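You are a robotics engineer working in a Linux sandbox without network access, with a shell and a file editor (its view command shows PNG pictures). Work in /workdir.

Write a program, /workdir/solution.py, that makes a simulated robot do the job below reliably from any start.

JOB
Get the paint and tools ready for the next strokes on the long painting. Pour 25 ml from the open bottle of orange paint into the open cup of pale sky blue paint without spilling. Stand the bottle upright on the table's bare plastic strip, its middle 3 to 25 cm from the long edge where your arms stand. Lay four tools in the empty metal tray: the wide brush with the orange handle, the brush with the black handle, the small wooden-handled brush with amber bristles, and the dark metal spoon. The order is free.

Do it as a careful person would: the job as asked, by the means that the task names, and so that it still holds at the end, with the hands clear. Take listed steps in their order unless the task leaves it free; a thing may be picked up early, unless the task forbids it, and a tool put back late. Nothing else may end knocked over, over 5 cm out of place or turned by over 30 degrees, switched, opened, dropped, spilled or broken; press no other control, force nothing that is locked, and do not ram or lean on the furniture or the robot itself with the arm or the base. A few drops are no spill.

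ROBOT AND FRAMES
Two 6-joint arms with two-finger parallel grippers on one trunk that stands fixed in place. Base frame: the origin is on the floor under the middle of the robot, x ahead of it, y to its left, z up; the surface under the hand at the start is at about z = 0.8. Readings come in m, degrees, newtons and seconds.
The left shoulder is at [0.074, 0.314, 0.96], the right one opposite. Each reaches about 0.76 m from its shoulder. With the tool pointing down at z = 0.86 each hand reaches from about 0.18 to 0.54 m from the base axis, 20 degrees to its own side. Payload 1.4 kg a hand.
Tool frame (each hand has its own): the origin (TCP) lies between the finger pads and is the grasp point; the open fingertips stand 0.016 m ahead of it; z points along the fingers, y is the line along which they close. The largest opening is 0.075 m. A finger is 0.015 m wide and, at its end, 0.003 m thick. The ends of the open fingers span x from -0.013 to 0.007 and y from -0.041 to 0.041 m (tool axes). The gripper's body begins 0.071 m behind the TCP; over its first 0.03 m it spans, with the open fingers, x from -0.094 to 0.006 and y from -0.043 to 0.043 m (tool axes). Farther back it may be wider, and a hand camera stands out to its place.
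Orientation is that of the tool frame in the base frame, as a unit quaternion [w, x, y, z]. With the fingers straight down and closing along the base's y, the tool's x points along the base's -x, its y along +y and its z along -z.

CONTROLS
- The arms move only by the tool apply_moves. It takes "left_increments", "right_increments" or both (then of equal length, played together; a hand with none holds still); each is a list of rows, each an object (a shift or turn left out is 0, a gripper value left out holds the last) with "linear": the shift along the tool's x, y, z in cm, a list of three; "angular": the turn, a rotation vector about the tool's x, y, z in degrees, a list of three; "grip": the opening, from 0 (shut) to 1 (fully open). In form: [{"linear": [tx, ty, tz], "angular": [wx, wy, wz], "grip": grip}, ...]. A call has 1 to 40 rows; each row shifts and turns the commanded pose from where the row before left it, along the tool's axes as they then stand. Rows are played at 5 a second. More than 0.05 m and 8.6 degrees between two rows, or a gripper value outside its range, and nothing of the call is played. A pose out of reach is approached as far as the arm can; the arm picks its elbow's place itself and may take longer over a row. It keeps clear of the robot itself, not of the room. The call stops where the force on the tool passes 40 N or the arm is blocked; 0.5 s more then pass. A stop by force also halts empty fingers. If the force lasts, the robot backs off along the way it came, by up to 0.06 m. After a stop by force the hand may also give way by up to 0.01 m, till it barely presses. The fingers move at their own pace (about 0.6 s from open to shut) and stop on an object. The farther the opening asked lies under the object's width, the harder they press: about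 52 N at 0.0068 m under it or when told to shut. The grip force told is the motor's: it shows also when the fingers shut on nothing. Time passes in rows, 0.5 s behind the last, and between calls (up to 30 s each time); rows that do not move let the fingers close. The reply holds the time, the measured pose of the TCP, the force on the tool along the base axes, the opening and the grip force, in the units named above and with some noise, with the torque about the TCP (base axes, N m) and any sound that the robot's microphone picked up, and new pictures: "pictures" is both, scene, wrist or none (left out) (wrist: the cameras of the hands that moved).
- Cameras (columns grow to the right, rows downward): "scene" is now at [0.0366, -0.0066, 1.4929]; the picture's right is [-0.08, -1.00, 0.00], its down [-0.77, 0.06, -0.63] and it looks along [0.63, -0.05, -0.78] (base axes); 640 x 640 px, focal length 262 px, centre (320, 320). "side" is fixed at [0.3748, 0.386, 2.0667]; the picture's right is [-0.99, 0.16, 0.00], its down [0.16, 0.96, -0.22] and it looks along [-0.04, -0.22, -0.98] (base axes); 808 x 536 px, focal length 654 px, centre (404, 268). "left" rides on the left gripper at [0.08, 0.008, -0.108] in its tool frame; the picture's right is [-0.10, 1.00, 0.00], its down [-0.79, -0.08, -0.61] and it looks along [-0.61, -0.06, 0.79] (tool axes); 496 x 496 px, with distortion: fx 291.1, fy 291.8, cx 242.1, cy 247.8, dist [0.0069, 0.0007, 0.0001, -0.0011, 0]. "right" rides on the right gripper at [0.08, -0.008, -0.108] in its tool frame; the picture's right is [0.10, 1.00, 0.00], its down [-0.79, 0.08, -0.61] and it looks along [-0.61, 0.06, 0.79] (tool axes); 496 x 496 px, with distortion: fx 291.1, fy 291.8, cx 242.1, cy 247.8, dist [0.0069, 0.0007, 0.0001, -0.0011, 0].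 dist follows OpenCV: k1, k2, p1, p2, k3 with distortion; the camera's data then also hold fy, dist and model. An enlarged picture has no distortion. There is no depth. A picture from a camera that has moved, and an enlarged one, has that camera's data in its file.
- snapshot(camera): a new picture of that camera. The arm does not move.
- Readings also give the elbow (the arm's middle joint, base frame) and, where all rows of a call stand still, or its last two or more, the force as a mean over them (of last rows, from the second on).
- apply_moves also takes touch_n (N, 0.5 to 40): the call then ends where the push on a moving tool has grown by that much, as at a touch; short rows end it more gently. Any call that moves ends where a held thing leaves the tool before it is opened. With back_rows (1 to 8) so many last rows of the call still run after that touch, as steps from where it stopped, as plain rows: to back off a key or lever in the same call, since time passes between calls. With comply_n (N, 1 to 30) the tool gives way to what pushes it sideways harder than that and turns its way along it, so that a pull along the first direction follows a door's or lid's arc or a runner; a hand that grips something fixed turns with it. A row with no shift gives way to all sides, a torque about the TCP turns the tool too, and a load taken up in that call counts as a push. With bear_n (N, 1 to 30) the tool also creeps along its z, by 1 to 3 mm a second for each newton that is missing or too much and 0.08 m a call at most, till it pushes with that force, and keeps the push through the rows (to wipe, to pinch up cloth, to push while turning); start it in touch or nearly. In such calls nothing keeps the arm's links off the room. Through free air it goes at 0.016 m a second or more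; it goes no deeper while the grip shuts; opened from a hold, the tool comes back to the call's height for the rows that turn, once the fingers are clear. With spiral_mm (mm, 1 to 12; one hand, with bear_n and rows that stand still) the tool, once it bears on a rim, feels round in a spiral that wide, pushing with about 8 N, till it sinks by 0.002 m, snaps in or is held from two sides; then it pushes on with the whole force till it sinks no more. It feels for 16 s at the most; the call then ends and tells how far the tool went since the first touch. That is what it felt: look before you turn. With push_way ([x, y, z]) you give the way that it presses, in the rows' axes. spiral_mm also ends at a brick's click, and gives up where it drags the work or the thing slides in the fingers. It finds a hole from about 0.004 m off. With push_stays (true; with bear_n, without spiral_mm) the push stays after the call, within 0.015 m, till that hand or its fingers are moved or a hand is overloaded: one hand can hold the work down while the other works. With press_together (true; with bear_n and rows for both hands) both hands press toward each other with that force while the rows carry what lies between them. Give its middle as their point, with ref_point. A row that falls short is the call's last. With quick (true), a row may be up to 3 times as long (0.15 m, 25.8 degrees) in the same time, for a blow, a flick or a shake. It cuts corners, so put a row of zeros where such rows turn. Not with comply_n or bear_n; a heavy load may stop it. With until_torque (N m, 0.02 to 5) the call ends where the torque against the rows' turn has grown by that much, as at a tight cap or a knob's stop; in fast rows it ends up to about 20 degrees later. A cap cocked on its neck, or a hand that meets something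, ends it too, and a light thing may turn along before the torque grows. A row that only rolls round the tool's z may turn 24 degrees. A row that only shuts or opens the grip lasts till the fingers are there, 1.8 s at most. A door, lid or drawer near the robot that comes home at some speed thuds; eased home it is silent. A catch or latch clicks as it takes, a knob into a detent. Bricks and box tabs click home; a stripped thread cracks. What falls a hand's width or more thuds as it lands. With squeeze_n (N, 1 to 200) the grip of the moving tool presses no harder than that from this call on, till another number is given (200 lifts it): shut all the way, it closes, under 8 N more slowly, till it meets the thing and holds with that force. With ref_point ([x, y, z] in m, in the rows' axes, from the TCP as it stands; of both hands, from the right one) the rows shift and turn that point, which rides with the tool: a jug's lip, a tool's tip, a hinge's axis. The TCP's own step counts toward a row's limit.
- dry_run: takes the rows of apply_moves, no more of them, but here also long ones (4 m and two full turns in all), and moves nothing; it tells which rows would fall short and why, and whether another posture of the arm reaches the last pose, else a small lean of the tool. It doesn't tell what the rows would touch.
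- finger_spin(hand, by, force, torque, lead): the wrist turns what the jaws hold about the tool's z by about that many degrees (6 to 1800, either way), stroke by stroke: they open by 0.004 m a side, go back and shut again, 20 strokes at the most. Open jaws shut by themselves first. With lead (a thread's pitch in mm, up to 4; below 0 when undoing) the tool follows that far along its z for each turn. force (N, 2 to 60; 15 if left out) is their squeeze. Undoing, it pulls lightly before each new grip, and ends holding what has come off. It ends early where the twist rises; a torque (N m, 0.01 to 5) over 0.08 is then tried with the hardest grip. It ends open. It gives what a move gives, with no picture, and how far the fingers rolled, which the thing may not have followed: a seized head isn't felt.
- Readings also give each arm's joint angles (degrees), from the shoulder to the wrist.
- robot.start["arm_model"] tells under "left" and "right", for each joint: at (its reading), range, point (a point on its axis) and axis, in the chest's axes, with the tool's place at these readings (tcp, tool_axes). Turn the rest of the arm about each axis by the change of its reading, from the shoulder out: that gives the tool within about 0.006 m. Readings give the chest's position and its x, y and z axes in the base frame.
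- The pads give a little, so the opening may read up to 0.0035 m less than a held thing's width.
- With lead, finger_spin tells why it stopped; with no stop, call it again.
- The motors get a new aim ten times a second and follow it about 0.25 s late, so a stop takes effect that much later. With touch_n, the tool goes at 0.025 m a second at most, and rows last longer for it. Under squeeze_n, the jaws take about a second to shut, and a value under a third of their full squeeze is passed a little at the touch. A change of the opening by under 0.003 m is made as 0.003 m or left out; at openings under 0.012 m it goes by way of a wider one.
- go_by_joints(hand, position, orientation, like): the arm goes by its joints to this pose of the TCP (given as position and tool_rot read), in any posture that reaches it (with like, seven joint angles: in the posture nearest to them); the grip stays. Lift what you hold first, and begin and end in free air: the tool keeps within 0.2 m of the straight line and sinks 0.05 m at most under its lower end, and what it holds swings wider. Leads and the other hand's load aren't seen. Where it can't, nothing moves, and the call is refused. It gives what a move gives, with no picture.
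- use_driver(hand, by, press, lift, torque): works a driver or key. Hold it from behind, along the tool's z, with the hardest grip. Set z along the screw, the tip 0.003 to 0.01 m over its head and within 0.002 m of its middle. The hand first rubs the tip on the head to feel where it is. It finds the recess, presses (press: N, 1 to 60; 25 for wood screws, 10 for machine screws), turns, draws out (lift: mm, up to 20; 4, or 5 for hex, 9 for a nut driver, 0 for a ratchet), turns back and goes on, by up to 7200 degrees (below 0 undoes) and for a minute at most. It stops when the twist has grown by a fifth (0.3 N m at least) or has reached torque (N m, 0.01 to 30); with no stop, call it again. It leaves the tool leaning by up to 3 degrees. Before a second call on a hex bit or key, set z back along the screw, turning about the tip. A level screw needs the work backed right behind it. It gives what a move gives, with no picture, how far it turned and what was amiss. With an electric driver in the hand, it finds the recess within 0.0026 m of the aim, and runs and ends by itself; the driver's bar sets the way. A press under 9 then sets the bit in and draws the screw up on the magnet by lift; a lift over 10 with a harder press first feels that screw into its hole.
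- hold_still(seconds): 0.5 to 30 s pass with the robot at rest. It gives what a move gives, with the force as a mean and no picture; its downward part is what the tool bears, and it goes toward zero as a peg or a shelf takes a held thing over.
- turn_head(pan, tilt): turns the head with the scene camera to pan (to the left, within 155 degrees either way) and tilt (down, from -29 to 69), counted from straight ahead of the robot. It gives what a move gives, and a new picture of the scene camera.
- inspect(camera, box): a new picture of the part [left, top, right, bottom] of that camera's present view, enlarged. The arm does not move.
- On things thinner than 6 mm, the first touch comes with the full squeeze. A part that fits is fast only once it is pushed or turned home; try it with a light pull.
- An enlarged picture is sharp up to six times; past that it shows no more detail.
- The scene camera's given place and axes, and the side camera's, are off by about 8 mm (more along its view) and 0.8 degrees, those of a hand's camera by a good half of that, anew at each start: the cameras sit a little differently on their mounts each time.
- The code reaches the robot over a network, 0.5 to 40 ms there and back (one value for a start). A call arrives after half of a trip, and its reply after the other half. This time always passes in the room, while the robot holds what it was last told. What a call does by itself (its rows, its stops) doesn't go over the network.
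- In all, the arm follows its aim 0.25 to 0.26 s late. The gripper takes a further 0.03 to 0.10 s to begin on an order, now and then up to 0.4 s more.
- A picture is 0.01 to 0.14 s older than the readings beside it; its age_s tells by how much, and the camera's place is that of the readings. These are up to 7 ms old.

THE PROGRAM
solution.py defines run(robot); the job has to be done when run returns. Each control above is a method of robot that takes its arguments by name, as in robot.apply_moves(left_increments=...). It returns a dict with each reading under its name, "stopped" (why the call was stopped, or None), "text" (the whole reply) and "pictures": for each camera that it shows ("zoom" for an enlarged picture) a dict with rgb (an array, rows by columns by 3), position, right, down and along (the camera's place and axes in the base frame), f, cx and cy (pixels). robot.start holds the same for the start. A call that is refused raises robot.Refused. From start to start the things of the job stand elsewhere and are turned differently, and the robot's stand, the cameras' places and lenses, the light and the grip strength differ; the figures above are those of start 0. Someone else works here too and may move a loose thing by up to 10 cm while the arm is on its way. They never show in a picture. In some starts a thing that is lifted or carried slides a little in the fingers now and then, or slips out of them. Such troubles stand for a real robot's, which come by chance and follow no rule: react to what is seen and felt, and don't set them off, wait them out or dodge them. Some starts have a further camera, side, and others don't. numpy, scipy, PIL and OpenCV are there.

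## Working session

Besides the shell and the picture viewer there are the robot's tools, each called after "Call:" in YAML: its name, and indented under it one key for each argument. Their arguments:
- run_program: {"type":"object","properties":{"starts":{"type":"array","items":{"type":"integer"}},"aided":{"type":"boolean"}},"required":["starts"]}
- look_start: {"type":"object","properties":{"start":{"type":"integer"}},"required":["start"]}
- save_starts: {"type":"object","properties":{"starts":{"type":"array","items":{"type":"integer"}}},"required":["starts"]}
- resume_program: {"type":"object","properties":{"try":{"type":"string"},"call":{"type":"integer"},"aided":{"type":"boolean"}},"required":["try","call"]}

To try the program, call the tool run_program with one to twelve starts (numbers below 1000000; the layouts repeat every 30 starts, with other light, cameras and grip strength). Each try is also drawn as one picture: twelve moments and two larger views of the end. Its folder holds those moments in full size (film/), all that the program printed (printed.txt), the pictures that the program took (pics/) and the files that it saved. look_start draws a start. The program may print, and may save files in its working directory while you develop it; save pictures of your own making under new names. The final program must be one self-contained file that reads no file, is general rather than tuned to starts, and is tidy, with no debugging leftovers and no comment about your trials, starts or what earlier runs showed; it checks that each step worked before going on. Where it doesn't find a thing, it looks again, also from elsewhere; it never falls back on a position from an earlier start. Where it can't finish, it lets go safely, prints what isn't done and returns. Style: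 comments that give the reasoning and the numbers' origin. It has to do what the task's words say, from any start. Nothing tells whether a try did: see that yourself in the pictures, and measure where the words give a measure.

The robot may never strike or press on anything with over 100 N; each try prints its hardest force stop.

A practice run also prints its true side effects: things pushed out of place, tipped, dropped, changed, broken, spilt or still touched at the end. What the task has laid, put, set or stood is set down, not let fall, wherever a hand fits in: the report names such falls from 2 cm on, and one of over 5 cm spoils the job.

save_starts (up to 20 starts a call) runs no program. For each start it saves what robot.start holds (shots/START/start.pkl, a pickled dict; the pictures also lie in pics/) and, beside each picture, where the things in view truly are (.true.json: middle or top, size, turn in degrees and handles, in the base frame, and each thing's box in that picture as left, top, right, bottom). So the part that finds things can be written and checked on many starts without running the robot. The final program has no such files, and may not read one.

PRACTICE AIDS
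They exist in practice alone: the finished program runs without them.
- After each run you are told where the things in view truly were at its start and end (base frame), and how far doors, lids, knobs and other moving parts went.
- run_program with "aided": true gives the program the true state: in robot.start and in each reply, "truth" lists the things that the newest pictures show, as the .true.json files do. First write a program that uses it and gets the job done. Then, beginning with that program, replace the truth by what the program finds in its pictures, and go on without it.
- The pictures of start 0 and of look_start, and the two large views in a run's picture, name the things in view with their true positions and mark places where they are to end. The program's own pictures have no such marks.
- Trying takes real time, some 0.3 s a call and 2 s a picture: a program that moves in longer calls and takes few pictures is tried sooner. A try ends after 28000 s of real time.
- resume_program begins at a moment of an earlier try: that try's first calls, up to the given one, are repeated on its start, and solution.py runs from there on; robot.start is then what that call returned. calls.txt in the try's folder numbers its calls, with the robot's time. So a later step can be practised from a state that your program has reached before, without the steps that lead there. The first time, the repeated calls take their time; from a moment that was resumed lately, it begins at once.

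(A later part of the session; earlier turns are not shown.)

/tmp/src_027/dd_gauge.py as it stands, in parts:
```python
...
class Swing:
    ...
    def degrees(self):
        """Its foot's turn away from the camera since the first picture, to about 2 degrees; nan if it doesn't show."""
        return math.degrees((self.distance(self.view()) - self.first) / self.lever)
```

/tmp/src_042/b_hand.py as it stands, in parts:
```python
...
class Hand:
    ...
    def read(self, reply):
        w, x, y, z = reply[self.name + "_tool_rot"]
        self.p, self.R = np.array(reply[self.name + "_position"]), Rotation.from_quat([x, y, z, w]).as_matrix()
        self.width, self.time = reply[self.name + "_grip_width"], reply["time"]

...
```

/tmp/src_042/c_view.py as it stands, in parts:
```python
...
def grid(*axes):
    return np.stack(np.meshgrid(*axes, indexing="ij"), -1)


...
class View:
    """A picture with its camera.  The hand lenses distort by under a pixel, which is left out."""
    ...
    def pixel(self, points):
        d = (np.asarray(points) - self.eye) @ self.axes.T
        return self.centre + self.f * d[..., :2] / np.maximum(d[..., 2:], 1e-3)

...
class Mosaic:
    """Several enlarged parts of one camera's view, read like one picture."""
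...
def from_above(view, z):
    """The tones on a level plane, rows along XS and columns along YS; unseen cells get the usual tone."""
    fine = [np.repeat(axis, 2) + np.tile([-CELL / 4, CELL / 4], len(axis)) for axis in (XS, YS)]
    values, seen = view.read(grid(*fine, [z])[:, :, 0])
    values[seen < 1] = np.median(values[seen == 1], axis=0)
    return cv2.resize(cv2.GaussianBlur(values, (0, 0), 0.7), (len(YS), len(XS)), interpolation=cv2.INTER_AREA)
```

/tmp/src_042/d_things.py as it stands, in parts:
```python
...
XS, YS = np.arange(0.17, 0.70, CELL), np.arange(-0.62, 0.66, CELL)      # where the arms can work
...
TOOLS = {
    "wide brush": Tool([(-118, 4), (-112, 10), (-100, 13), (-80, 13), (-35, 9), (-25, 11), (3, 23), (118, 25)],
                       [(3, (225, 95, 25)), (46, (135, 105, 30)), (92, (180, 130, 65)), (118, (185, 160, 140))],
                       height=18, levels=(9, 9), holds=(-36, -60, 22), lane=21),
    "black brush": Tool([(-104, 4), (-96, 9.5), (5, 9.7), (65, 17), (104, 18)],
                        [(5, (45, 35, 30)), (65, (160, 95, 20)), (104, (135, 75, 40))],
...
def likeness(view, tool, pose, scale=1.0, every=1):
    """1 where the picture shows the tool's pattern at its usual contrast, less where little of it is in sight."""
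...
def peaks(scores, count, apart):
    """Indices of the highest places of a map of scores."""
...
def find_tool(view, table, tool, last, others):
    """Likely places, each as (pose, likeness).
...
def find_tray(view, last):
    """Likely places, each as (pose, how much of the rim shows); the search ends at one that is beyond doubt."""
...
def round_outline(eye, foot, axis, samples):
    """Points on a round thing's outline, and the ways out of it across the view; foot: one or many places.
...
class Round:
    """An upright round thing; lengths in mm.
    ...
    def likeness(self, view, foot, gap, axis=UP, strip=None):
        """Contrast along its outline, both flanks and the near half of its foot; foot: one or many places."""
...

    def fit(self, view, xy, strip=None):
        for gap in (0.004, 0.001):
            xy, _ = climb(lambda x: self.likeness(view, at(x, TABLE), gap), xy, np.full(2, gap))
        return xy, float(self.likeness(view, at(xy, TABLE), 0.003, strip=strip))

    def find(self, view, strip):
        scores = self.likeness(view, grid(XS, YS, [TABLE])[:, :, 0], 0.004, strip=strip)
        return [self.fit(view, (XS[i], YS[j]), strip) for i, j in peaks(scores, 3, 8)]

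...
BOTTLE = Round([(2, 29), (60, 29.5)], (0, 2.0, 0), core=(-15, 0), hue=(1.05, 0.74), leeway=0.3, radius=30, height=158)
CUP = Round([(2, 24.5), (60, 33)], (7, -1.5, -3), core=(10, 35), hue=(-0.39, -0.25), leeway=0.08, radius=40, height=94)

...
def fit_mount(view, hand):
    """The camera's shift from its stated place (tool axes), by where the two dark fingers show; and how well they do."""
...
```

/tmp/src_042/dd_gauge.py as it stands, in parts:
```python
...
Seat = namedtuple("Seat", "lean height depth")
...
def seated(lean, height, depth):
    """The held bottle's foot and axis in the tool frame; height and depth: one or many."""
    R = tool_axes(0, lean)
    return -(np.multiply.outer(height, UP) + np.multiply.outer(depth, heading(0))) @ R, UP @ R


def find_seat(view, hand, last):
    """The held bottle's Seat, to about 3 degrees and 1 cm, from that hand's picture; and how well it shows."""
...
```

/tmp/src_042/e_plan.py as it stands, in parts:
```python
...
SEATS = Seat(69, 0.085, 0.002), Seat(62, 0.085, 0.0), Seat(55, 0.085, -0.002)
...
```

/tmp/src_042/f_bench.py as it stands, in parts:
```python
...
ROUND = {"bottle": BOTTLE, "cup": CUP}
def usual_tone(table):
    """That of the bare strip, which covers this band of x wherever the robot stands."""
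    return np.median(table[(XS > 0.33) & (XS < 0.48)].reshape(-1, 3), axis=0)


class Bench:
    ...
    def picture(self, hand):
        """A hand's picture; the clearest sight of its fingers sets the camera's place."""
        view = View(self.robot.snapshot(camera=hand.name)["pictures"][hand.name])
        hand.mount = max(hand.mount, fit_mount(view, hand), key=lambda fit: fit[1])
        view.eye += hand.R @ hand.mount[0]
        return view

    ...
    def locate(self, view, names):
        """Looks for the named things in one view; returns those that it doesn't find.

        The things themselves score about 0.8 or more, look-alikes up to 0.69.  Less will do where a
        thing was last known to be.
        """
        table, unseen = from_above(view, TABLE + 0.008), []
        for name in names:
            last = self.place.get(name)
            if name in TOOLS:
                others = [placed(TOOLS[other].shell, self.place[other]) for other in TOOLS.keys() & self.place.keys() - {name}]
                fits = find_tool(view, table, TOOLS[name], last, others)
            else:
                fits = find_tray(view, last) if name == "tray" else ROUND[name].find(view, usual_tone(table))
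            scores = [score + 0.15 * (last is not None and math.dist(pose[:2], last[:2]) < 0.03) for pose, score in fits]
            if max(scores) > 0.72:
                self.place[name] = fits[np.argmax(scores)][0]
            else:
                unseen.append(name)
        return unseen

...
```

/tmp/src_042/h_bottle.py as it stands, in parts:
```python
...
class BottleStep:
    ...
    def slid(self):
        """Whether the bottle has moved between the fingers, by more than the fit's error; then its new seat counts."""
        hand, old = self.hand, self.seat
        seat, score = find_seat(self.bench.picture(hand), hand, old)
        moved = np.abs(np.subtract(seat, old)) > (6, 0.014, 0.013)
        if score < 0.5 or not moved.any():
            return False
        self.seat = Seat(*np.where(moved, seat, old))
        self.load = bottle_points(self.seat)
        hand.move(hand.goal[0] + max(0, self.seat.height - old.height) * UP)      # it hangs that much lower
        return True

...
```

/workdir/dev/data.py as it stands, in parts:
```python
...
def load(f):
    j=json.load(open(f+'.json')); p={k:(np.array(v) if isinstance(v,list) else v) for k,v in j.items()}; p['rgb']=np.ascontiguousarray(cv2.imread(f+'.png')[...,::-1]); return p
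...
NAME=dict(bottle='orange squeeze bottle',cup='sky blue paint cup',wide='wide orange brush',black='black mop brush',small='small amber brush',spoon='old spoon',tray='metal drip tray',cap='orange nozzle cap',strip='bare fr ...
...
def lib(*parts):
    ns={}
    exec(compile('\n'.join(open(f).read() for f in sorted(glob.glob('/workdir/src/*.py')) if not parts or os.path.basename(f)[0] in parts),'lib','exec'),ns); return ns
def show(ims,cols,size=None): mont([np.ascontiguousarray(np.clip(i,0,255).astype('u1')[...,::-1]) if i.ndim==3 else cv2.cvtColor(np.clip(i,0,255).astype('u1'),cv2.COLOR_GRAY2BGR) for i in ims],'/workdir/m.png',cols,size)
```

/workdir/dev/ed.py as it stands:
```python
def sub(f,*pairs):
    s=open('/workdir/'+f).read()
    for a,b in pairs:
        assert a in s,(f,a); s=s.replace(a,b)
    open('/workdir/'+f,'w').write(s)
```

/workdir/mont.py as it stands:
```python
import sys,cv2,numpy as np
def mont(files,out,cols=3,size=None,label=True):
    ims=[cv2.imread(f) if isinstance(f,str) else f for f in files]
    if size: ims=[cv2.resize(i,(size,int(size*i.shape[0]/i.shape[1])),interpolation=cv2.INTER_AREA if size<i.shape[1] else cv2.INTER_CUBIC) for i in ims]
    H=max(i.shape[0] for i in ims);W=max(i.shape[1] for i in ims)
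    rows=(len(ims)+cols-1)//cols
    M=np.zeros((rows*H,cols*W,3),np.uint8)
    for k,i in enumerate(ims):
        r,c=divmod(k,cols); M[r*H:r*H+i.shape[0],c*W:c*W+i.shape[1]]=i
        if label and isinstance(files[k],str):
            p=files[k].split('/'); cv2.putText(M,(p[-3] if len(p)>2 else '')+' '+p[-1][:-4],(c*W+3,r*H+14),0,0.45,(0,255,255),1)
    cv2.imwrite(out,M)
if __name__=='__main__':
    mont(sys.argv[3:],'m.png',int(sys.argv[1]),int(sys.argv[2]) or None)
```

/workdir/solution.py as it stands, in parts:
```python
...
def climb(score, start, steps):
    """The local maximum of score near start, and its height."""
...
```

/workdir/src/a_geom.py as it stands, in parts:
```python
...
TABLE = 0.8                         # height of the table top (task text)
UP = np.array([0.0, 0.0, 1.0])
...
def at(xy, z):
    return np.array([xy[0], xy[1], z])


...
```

View /workdir/m.png

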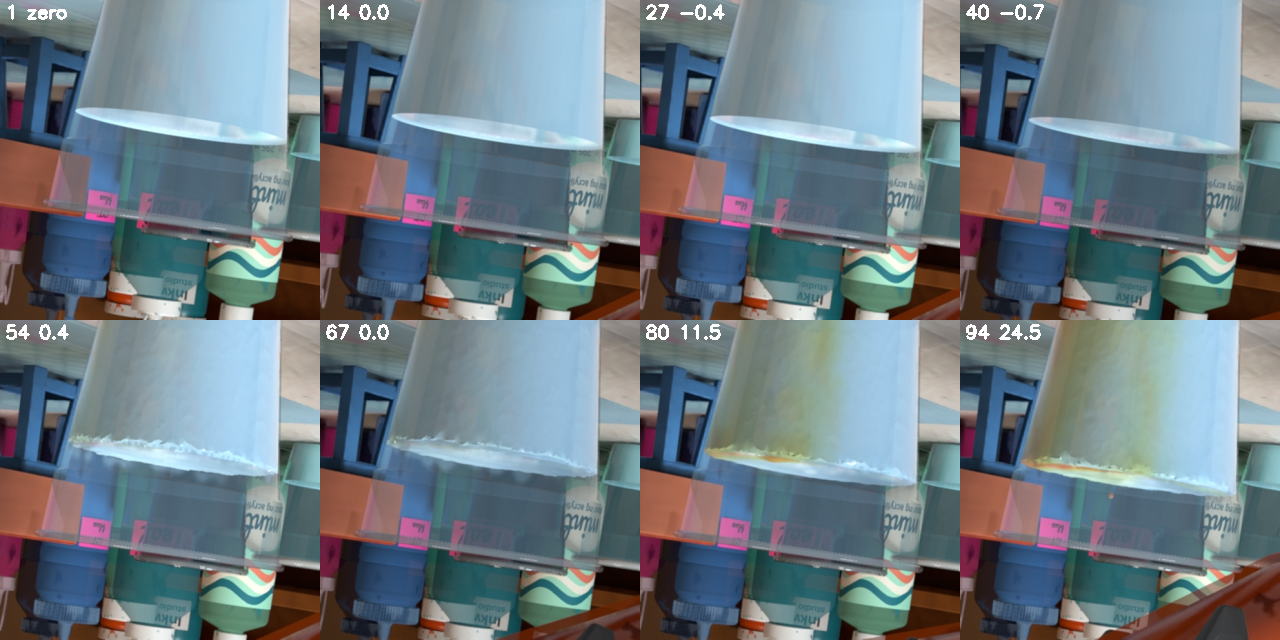

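```bash
cd /workdir && cat > /tmp/g2.py <<'E'
from data import *
globals().update(lib())
run=sys.argv[1]
F=[f[:-4] for f in sorted(glob.glob(run+'/pics/*_left.png'))]
CA=np.array([[-0.10,1.00,0.00],[-0.79,-0.08,-0.61],[-0.61,-0.06,0.79]]); u,s,vt=np.linalg.svd(CA); CA=u@vt
class H: pass
def hand(v,w):
    h=H(); h.R=v.axes.T@CA; h.p=v.eye-h.R@np.array([0.08,0.008,-0.108]); h.width=w; return h
v=View(load(F[1])); mount=fit_mount(v,hand(v,0.075)); print(mount)
seat=SEATS[0]; out=[]; ims=[]; k0=int(sys.argv[2])
for f in F:
    n=int(os.path.basename(f).split('_')[0])
    if n<k0: continue
    v=View(load(f)); h=hand(v,0.058); mount=max(mount,fit_mount(v,h),key=lambda m:m[1]); v.eye+=h.R@mount[0]
    new,score=find_seat(v,h,seat); moved=np.abs(np.subtract(new,seat))>(6,0.014,0.013)
    sl=score>=0.5 and moved.any()
    if sl: seat=Seat(*np.where(moved,new,seat))
    tilt=np.degrees(np.arccos((h.R@seated(*SEATS[0])[1])[2]))
    out.append('%d t%.0f %.0f/%.0f/%.0f/%.0f%s'%(n,tilt,new[0],new[1]*1e3,new[2]*1e3,score*10,'!' if sl else ''))
    ims.append((n,v.rgb))
print('; '.join(out))
sel=[ims[k] for k in np.linspace(0,len(ims)-1,12).astype(int)]; I=[]
for n,im in sel:
    im=cv2.resize(im,(240,240),interpolation=cv2.INTER_AREA); cv2.putText(im,str(n),(5,18),0,0.6,(255,255,255),2); I.append(im)
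show(I,6)
E
ls runs/044_start85/pics/*_left.png | xargs -n1 basename | head -16 | tr '\n' ' '; ./py /tmp/g2.py runs/044_start85 250
```

```text
000_left.png 002_left.png 175_left.png 182_left.png 184_left.png 230_left.png 238_left.png 244_left.png 253_left.png 256_left.png 268_left.png 279_left.png 283_left.png 286_left.png 289_left.png 292_left.png (array([-0.005 ,  0.0055,  0.0007]), 0.7910252213478088)
253 t5 60/100/13/7!; 256 t46 63/76/11/7!; 268 t46 62/78/11/7; 279 t60 62/81/12/7; 283 t61 62/80/11/7; 286 t63 61/88/11/7; 289 t64 62/81/11/7; 292 t66 63/78/11/7; 295 t67 64/74/11/7; 298 t68 62/78/12/7; 301 t70 62/83/11/7; 304 t71 63/77/12/7; 307 t72 62/82/12/7; 310 t72 63/79/11/7; 313 t73 62/78/12/7; 316 t74 62/78/11/7; 320 t74 63/78/11/7; 323 t75 63/78/11/7; 326 t76 63/78/11/7; 329 t76 63/79/11/7; 332 t77 63/78/11/7; 335 t77 63/78/11/7; 338 t78 62/85/11/7; 341 t79 63/78/11/7; 344 t79 62/79/12/7; 348 t71 63/78/11/7; 352 t73 63/77/11/7; 355 t74 62/85/12/7; 359 t74 62/78/12/7; 362 t75 63/78/11/7; 365 t75 62/77/12/7; 368 t76 63/78/12/7; 371 t76 62/85/12/7; 374 t77 63/79/11/7; 377 t77 62/78/12/7; 380 t78 62/83/12/7; 383 t78 63/79/11/7; 386 t79 62/84/12/7; 389 t80 63/78/12/7; 392 t80 63/76/12/7; 395 t81 62/85/11/7; 398 t81 63/78/11/7; 402 t82 64/71/12/6; 406 t74 63/78/11/7; 410 t78 62/78/11/7; 413 t79 63/78/11/7; 416 t79 63/78/11/7; 419 t80 63/78/12/7; 423 t73 62/78/11/7; 426 t73 61/80/12/7; 429 t73 63/76/11/7; 432 t73 62/83/12/7; 435 t74 62/85/12/7; 438 t74 63/78/11/7; 442 t75 63/78/11/7; 445 t76 63/78/11/7; 448 t76 62/85/11/7; 451 t77 62/79/12/7; 454 t77 62/79/11/7; 457 t78 62/85/11/7; 460 t79 63/78/12/7; 463 t79 63/78/12/7; 466 t80 64/71/12/6; 470 t77 63/71/12/6; 473 t78 64/71/12/6; 476 t78 63/77/12/7; 479 t78 63/78/12/7; 482 t79 62/77/12/7; 485 t80 62/69/12/6; 489 t80 65/73/12/6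; 492 t81 63/69/12/6; 495 t81 66/75/13/6!; 498 t82 66/76/13/6; 501 t82 64/76/13/7; 504 t83 63/79/11/7; 507 t83 64/76/12/7; 510 t84 65/76/12/7; 552 t5 63/77/11/7xargs: basename: terminated by signal 13
```

View /workdir/m.png

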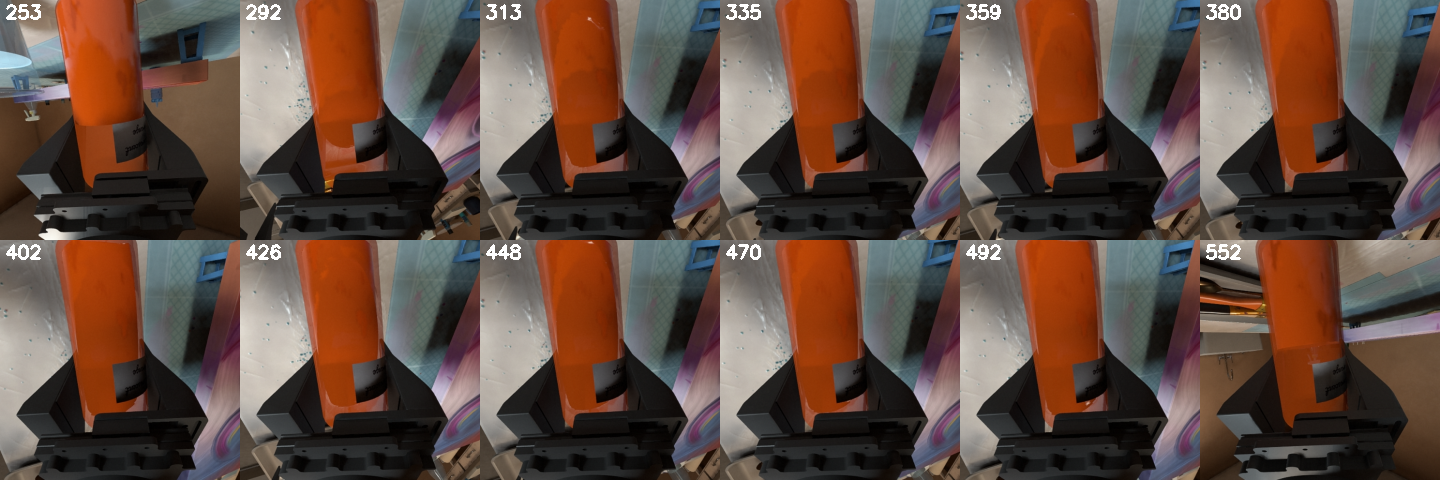

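```bash
cd /workdir && cat > /tmp/g3.py <<'E'
from data import *
globals().update(lib())
run='runs/044_start75'
A=sorted(glob.glob(run+'/pics/*_zoom.png'),key=lambda f:int(os.path.basename(f).split('_')[0]))
ims=[]
for k in range(0,21,3):
    V=[View(load(f[:-4])) for f in A[k:k+3]]; m=Mosaic(V); t=from_above(m,TABLE+0.008); s=usual_tone(t); o=[os.path.basename(A[k])[:3]]
    for n in ('cup','bottle'):
        p,sc=max(ROUND[n].find(m,s),key=lambda f:f[1]); o.append('%s %s %.2f'%(n,p.round(3),sc))
    if k<3:
        for n in TOOLS: p,sc=max(find_tool(m,t,TOOLS[n],None,[]),key=lambda f:f[1]); o.append('%s %.2f'%(n,sc))
        o.append('tray %.2f'%max(sc for p,sc in find_tray(m,None)))
    xy,sc=CUP.fit(m,np.array([0.48,0.27])); core=m.read(at(xy,TABLE)+CUP.core*UP)[0]
    print(*o,'| cup plain',xy.round(3),round(sc,2),np.median((core-s)[:,1:],0).round(2))
    if k in (0,3,6):
        v=V[1]; u=v.pixel(np.array([0.475,0.27,0.83])).astype(int); u=np.clip(u,130,np.array(v.rgb.shape[1::-1])-130); ims.append(v.rgb[u[1]-130:u[1]+130,u[0]-130:u[0]+130])
    if k==15: break
show(ims,3)
E
./py /tmp/g3.py
```

```text
010 cup [0.47  0.263] 0.68 bottle [0.503 0.403] 0.91 wide brush 0.92 black brush 0.91 small brush 0.93 spoon 0.88 tray 0.88 | cup plain [0.47  0.263] 0.93 [-0.3  -0.22]
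014 cup [0.505 0.271] 0.50 bottle [0.5   0.407] 0.90 | cup plain [0.468 0.264] 0.92 [-0.29 -0.18]
019 cup [0.473 0.257] 0.71 bottle [0.505 0.399] 0.91 | cup plain [0.473 0.257] 0.91 [-0.29 -0.23]
045 cup [0.471 0.265] 0.58 bottle [0.504 0.403] 0.91 | cup plain [0.471 0.265] 0.71 [-0.3  -0.22]
049 cup [0.509 0.271] 0.48 bottle [0.5   0.406] 0.89 | cup plain [0.468 0.264] 0.94 [-0.29 -0.17]
054 cup [0.473 0.257] 0.90 bottle [0.505 0.399] 0.91 | cup plain [0.473 0.257] 0.87 [-0.31 -0.23]
```

View /workdir/m.png

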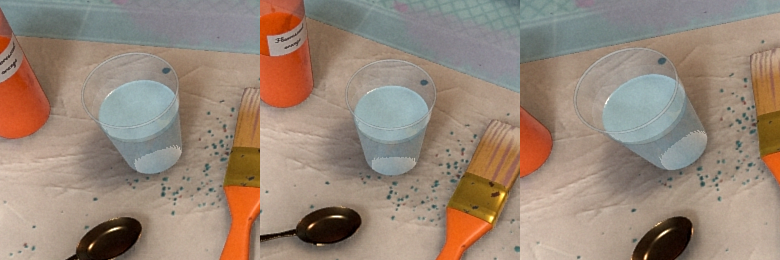

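```bash
cd /workdir && cat > /tmp/g4.py <<'E'
from data import *
import pickle
from multiprocessing import Pool
cv2.setNumThreads(1)
globals().update(lib())
def true_place(start,name):
    for f in glob.glob(f'shots/{start%30}/pics/*.true.json')+glob.glob(f'shots/{start%30}/*.true.json'):
        j=json.load(open(f)); j=j if isinstance(j,list) else next(v for v in j.values() if isinstance(v,list))
        for t in j:
            if t['name']==NAME[name]: return np.array(t['centre'][:2])
runs={}
for run in sorted(glob.glob('runs/0[2-9]*')):
    A=sorted(glob.glob(run+'/pics/*_zoom.png'),key=lambda f:int(os.path.basename(f).split('_')[0]))
    if len(A)>=15 and int(os.path.basename(A[0]).split('_')[0])<14: runs[int(run.split('start')[1])]=(run,A[:3])
def one(start):
    run,A=runs[start]; m=Mosaic([View(load(f[:-4])) for f in A]); s=usual_tone(from_above(m,TABLE+0.008)); out={}
    for n,T in ROUND.items():
        c=true_place(start,n); sc=T.likeness(m,grid(XS,YS,[TABLE])[:,:,0],0.004); L=[]
        for i,j in peaks(sc,10,8):
            xy,plain=T.fit(m,(XS[i],YS[j])); core=(m.read(at(xy,TABLE)+T.core*UP)[0]-s)[:,1:]
            L.append((np.linalg.norm(xy-c),plain,core,xy))
        out[n]=L
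    return start,out
if __name__=='__main__':
    with Pool(4) as p: R=dict(p.map(one,list(runs)))
    pickle.dump(R,open('/tmp/hues.pkl','wb'))
    print(len(R))
    for n in ROUND:
        G=[(s,max([l for l in o[n] if l[0]<0.05],key=lambda l:l[1],default=None)) for s,o in R.items()]
        print(n,'missing',[s for s,g in G if g is None]); G=[(s,g) for s,g in G if g is not None]
        Hh=np.array([np.median(g[2],0) for s,g in G]); print(' plain',np.percentile([g[1] for s,g in G],[0,5,50]).round(2),'hue',np.percentile(Hh,[0,5,50,95,100],axis=0).T.round(2))
        off=np.array([np.median(np.linalg.norm(g[2]-ROUND[n].hue,axis=1)) for s,g in G]); print(' off',np.sort(off)[-8:].round(3),[G[k][0] for k in np.argsort(off)[-8:]])
        B=[(np.median(np.linalg.norm(l[2]-ROUND[n].hue,axis=1)),l[1],s,l[3],np.median(l[2],0),l[0]) for s,o in R.items() for l in o[n] if l[0]>0.075 and l[1]>0.6]
        for b in sorted(B,key=lambda b:b[0])[:10]: print('  false off %.3f plain %.2f start %d'%b[:3],b[3].round(2),b[4].round(2),round(b[5],2))
E
time OMP_NUM_THREADS=1 ./py /tmp/g4.py
```

```text
63
bottle missing []
 plain [0.85 0.87 0.9 ] hue [[0.97 1.02 1.06 1.1  1.13]
 [0.59 0.69 0.77 0.83 0.84]]
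 off [0.086 0.088 0.089 0.092 0.101 0.108 0.168 0.171] [56, 68, 62, 49, 8, 66, 48, 78]
cup missing []
 plain [0.69 0.82 0.97] hue [[-0.42 -0.42 -0.37 -0.32 -0.3 ]
 [-0.27 -0.26 -0.24 -0.23 -0.22]]
 off [0.05  0.057 0.061 0.07  0.071 0.074 0.082 0.097] [57, 41, 1, 35, 65, 59, 51, 75]
  false off 0.171 plain 0.81 start 72 [0.62 0.65] [-0.51 -0.13] 0.42
  false off 0.172 plain 0.80 start 71 [0.62 0.65] [-0.52 -0.14] 0.42
  false off 0.183 plain 0.86 start 19 [0.63 0.61] [-0.54 -0.14] 0.35
  false off 0.184 plain 0.79 start 59 [0.62 0.66] [-0.52 -0.12] 0.43
  false off 0.185 plain 0.88 start 67 [0.67 0.62] [-0.54 -0.14] 0.44
  false off 0.187 plain 0.86 start 53 [0.62 0.61] [-0.53 -0.13] 0.43
  false off 0.189 plain 0.88 start 49 [0.64 0.59] [-0.54 -0.14] 0.35
  false off 0.193 plain 0.86 start 58 [0.68 0.56] [-0.56 -0.15] 0.43
  false off 0.195 plain 0.90 start 69 [0.65 0.62] [-0.54 -0.13] 0.45
  false off 0.197 plain 0.80 start 83 [0.62 0.62] [-0.56 -0.14] 0.44
real	1m21.263s
user	2m27.802s
sys	0m10.517s
```

```bash
cd /workdir && cat > /tmp/g5.py <<'E'
import pickle,numpy as np
R=pickle.load(open('/tmp/hues.pkl','rb'))
for hue,lee in (((-0.39,-0.25),0.08),((-0.35,-0.24),0.09),((-0.35,-0.24),0.1),((-0.34,-0.25),0.1),((-0.35,-0.25),0.11)):
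    def sc(l,k=1): return l[1]*np.clip(2-np.median(np.linalg.norm(k*l[2]-hue,axis=1))/lee,0,1)
    o=[]
    for k in (0.8,1,1.15):
        g=[max(sc(l,k) for l in o_['cup'] if l[0]<0.05) for o_ in R.values()]
        b=[max([sc(l,k) for l in o_['cup'] if l[0]>0.075],default=0) for o_ in R.values()]
        o.append('k%.2f good %s bad %.2f'%(k,np.sort(g)[:3].round(2),max(b)))
    print(hue,lee,*o)
print(sorted((round(max(l[1] for l in o['cup'] if l[0]<0.05),2),s) for s,o in R.items())[:6])
E
python3 /tmp/g5.py
cat > /tmp/g6.py <<'E'
exec(open('/tmp/g4.py').read().split('def one')[0])
def one(start):
    run,A=runs[start]; m=Mosaic([View(load(f[:-4])) for f in A]); t=from_above(m,TABLE+0.008); s=usual_tone(t); out={}
    for n,k in (('wide brush','wide'),('black brush','black'),('small brush','small'),('spoon','spoon'),('tray','tray')):
        F=find_tray(m,None) if n=='tray' else find_tool(m,t,TOOLS[n],None,[]); c=true_place(start,k)
        out[k]=(max([sc for p,sc in F if np.linalg.norm(p[:2]-c)<0.05],default=0),max([sc for p,sc in F if np.linalg.norm(p[:2]-c)>=0.05],default=0))
    return start,out
if __name__=='__main__':
    with Pool(4) as p: R=dict(p.map(one,list(runs)))
    for k in ('wide','black','small','spoon','tray'):
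        print(k,sorted((round(float(o[k][0]),2),s) for s,o in R.items())[:4],'false',sorted((round(float(o[k][1]),2),s) for s,o in R.items())[-3:])
E
time OMP_NUM_THREADS=1 ./py /tmp/g6.py
```

```text
(-0.39, -0.25) 0.08 k0.80 good [0.   0.03 0.12] bad 0.43 k1.00 good [0.68 0.69 0.73] bad 0.55 k1.15 good [0.67 0.68 0.69] bad 0.26
(-0.35, -0.24) 0.09 k0.80 good [0.51 0.68 0.69] bad 0.58 k1.00 good [0.69 0.73 0.79] bad 0.42 k1.15 good [0.37 0.4  0.4 ] bad 0.15
(-0.35, -0.24) 0.1 k0.80 good [0.63 0.69 0.73] bad 0.58 k1.00 good [0.69 0.73 0.79] bad 0.49 k1.15 good [0.52 0.55 0.55] bad 0.26
(-0.34, -0.25) 0.1 k0.80 good [0.66 0.69 0.73] bad 0.58 k1.00 good [0.69 0.73 0.79] bad 0.43 k1.15 good [0.46 0.49 0.49] bad 0.28
(-0.35, -0.25) 0.11 k0.80 good [0.69 0.69 0.73] bad 0.58 k1.00 good [0.69 0.73 0.79] bad 0.54 k1.15 good [0.68 0.69 0.7 ] bad 0.32
[(0.69, 21), (0.73, 45), (0.79, 83), (0.82, 11), (0.83, 1), (0.83, 55)]
wide [(0.9, 11), (0.91, 21), (0.92, 1), (0.92, 17)] false [(0.57, 73), (0.58, 56), (0.58, 67)]
black [(0.8, 50), (0.8, 80), (0.83, 53), (0.83, 79)] false [(0.61, 82), (0.61, 84), (0.62, 75)]
small [(0.88, 22), (0.88, 59), (0.89, 10), (0.89, 62)] false [(0.64, 46), (0.64, 51), (0.64, 78)]
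spoon [(0.81, 11), (0.82, 55), (0.83, 21), (0.83, 49)] false [(0.67, 31), (0.67, 61), (0.68, 1)]
tray [(0.84, 65), (0.85, 35), (0.85, 57), (0.86, 8)] false [(0.0, 83), (0.0, 84), (0.0, 85)]
real	3m33.824s
user	6m59.096s
sys	0m3.569s
```

```bash
cd /workdir && cat > /tmp/e3.py <<'E'
from ed import sub
sub('src/d_things.py',
('''CUP = Round([(2, 24.5), (60, 33)], (7, -1.5, -3), core=(10, 35), hue=(-0.39, -0.25), leeway=0.08,''',
'''# The cup's hue varies by 0.06 either way with the camera; that of the aqua paint lies about 0.2 off.
CUP = Round([(2, 24.5), (60, 33)], (7, -1.5, -3), core=(10, 35), hue=(-0.35, -0.25), leeway=0.11,'''))
sub('src/h_bottle.py',
('''        hand, old = self.hand, self.seat
        seat, score = find_seat(self.bench.picture(hand), hand, old)
        moved = np.abs(np.subtract(seat, old)) > (6, 0.014, 0.013)
        if score < 0.5 or not moved.any():
            return False
''','''        hand, old, moved = self.hand, self.seat, np.ones(3, bool)
        for _ in range(2):                    # a single fit may be led astray by the picture's grain
            seat, score = find_seat(self.bench.picture(hand), hand, old)
            moved &= np.abs(np.subtract(seat, old)) > (6, 0.014, 0.013)
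            if score < 0.5 or not moved.any():
                return False
'''))
E
./py /tmp/e3.py; cat > /tmp/g7.py <<'E'
exec(open('/tmp/g4.py').read().split('def one')[0])
def one(start):
    run,A=runs[start]; m=Mosaic([View(load(f[:-4])) for f in A]); s=usual_tone(from_above(m,TABLE+0.008)); c=true_place(start,'cup')
    F=CUP.find(m,s); g=max([(sc,p) for p,sc in F if np.linalg.norm(p-c)<0.05],default=(0,c),key=lambda x:x[0])
    return start,(g[0],max([sc for p,sc in F if np.linalg.norm(p-c)>=0.05],default=0),g[1],c)
if __name__=='__main__':
    with Pool(4) as p: R=dict(p.map(one,list(runs)))
    low=sorted(R,key=lambda s:R[s][0])[:4]; print([(s,round(R[s][0],2)) for s in low],sorted((round(o[1],2),s) for s,o in R.items())[-4:])
    ims=[]
    for s in low:
        V=[View(load(f[:-4])) for f in runs[s][1]]; xy=R[s][2]; v=V[1] if xy[1]>0.21 else V[0]
        im=v.rgb.copy(); e,_=round_outline(v.eye,at(xy,TABLE),UP,CUP.samples); u0=v.pixel(at(xy,0.84)).astype(int); u0=np.clip(u0,75,np.array(im.shape[1::-1])-75)
        im=cv2.resize(im[u0[1]-75:u0[1]+75,u0[0]-75:u0[0]+75],None,fx=2,fy=2,interpolation=cv2.INTER_CUBIC)
        for u in v.pixel(e): cv2.circle(im,tuple(((u-u0+75)*2).astype(int).tolist()),1,(255,0,0),-1)
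        ims.append(im); m=Mosaic(V)
        near=xy+grid(*[np.arange(-0.008,0.0081,0.001)]*2).reshape(-1,2); sc=CUP.likeness(m,np.column_stack([near,np.full(len(near),TABLE)]),0.003); print(s,sc.max().round(2),near[sc.argmax()]-xy)
    show(ims,4)
E
time OMP_NUM_THREADS=1 ./py /tmp/g7.py
```

```text
[(21, 0.69), (45, 0.73), (83, 0.79), (11, 0.82)] [(0.49, 42), (0.49, 69), (0.5, 3), (0.54, 62)]
21 0.95 [ 0.    -0.003]
45 0.96 [-0.001 -0.003]
83 0.98 [ 0.001 -0.002]
11 0.96 [ 0.001 -0.001]
real	0m36.068s
user	1m3.410s
sys	0m5.858s
```

View /workdir/m.png

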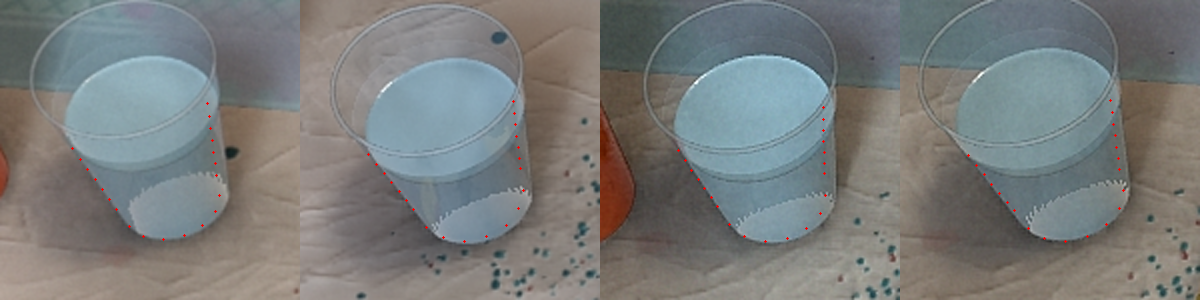

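```bash
cd /workdir && cat > /tmp/e4.py <<'E'
from ed import sub
sub('src/d_things.py',
('''    def fit(self, view, xy, strip=None):
        for gap in (0.004, 0.001):
            xy, _ = climb(lambda x: self.likeness(view, at(x, TABLE), gap), xy, np.full(2, gap))
        return xy, float(self.likeness(view, at(xy, TABLE), 0.003, strip=strip))
''','''    def fit(self, view, xy, strip=None):
        """Its place near xy and its likeness.  The fine fit may cling to one flank, so the better of two scores counts."""
        scores = []
        for gap in (0.004, 0.001):
            xy, _ = climb(lambda x: self.likeness(view, at(x, TABLE), gap), xy, np.full(2, gap))
            scores.append(float(self.likeness(view, at(xy, TABLE), 0.003, strip=strip)))
        return xy, max(scores)
'''))
E
./py /tmp/e4.py; cat > /tmp/g8.py <<'E'
exec(open('/tmp/g4.py').read().split('def one')[0])
def one(start):
    run,A=runs[start]; m=Mosaic([View(load(f[:-4])) for f in A]); s=usual_tone(from_above(m,TABLE+0.008)); o={}
    for n,T in ROUND.items():
        c=true_place(start,n); F=T.find(m,s)
        o[n]=(max([sc for p,sc in F if np.linalg.norm(p-c)<0.05],default=0),max([sc for p,sc in F if np.linalg.norm(p-c)>=0.05],default=0),np.linalg.norm(max(F,key=lambda f:f[1])[0]-c))
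    return start,o
if __name__=='__main__':
    with Pool(4) as p: R=dict(p.map(one,list(runs)))
    for k in ROUND: print(k,sorted((round(float(o[k][0]),2),s) for s,o in R.items())[:4],'false',sorted((round(float(o[k][1]),2),s) for s,o in R.items())[-4:],'err',max(o[k][2] for o in R.values()))
E
OMP_NUM_THREADS=1 ./py /tmp/g8.py; cat src/*.py > solution.py; python3 -c "import solution"; rm -rf /tmp/src_045; cp -r src /tmp/src_045
```

```text
bottle [(0.86, 11), (0.87, 48), (0.87, 64), (0.87, 78)] false [(0.64, 24), (0.67, 41), (0.68, 13), (0.7, 55)] err 0.044299321230319114
cup [(0.93, 41), (0.93, 45), (0.93, 55), (0.94, 17)] false [(0.51, 81), (0.52, 51), (0.54, 42), (0.54, 62)] err 0.03809345437306136
```

```bash
cd /workdir && sed -i 's/look-alikes up to 0.69\./look-alikes up to 0.7./' src/f_bench.py && cat src/*.py > solution.py && python3 -c "import solution" && rm -rf /tmp/src_045 && cp -r src /tmp/src_045 && md5sum solution.py
```

```text
56c66d0b211354d5c2ad3a4552aa2b07  solution.py
```

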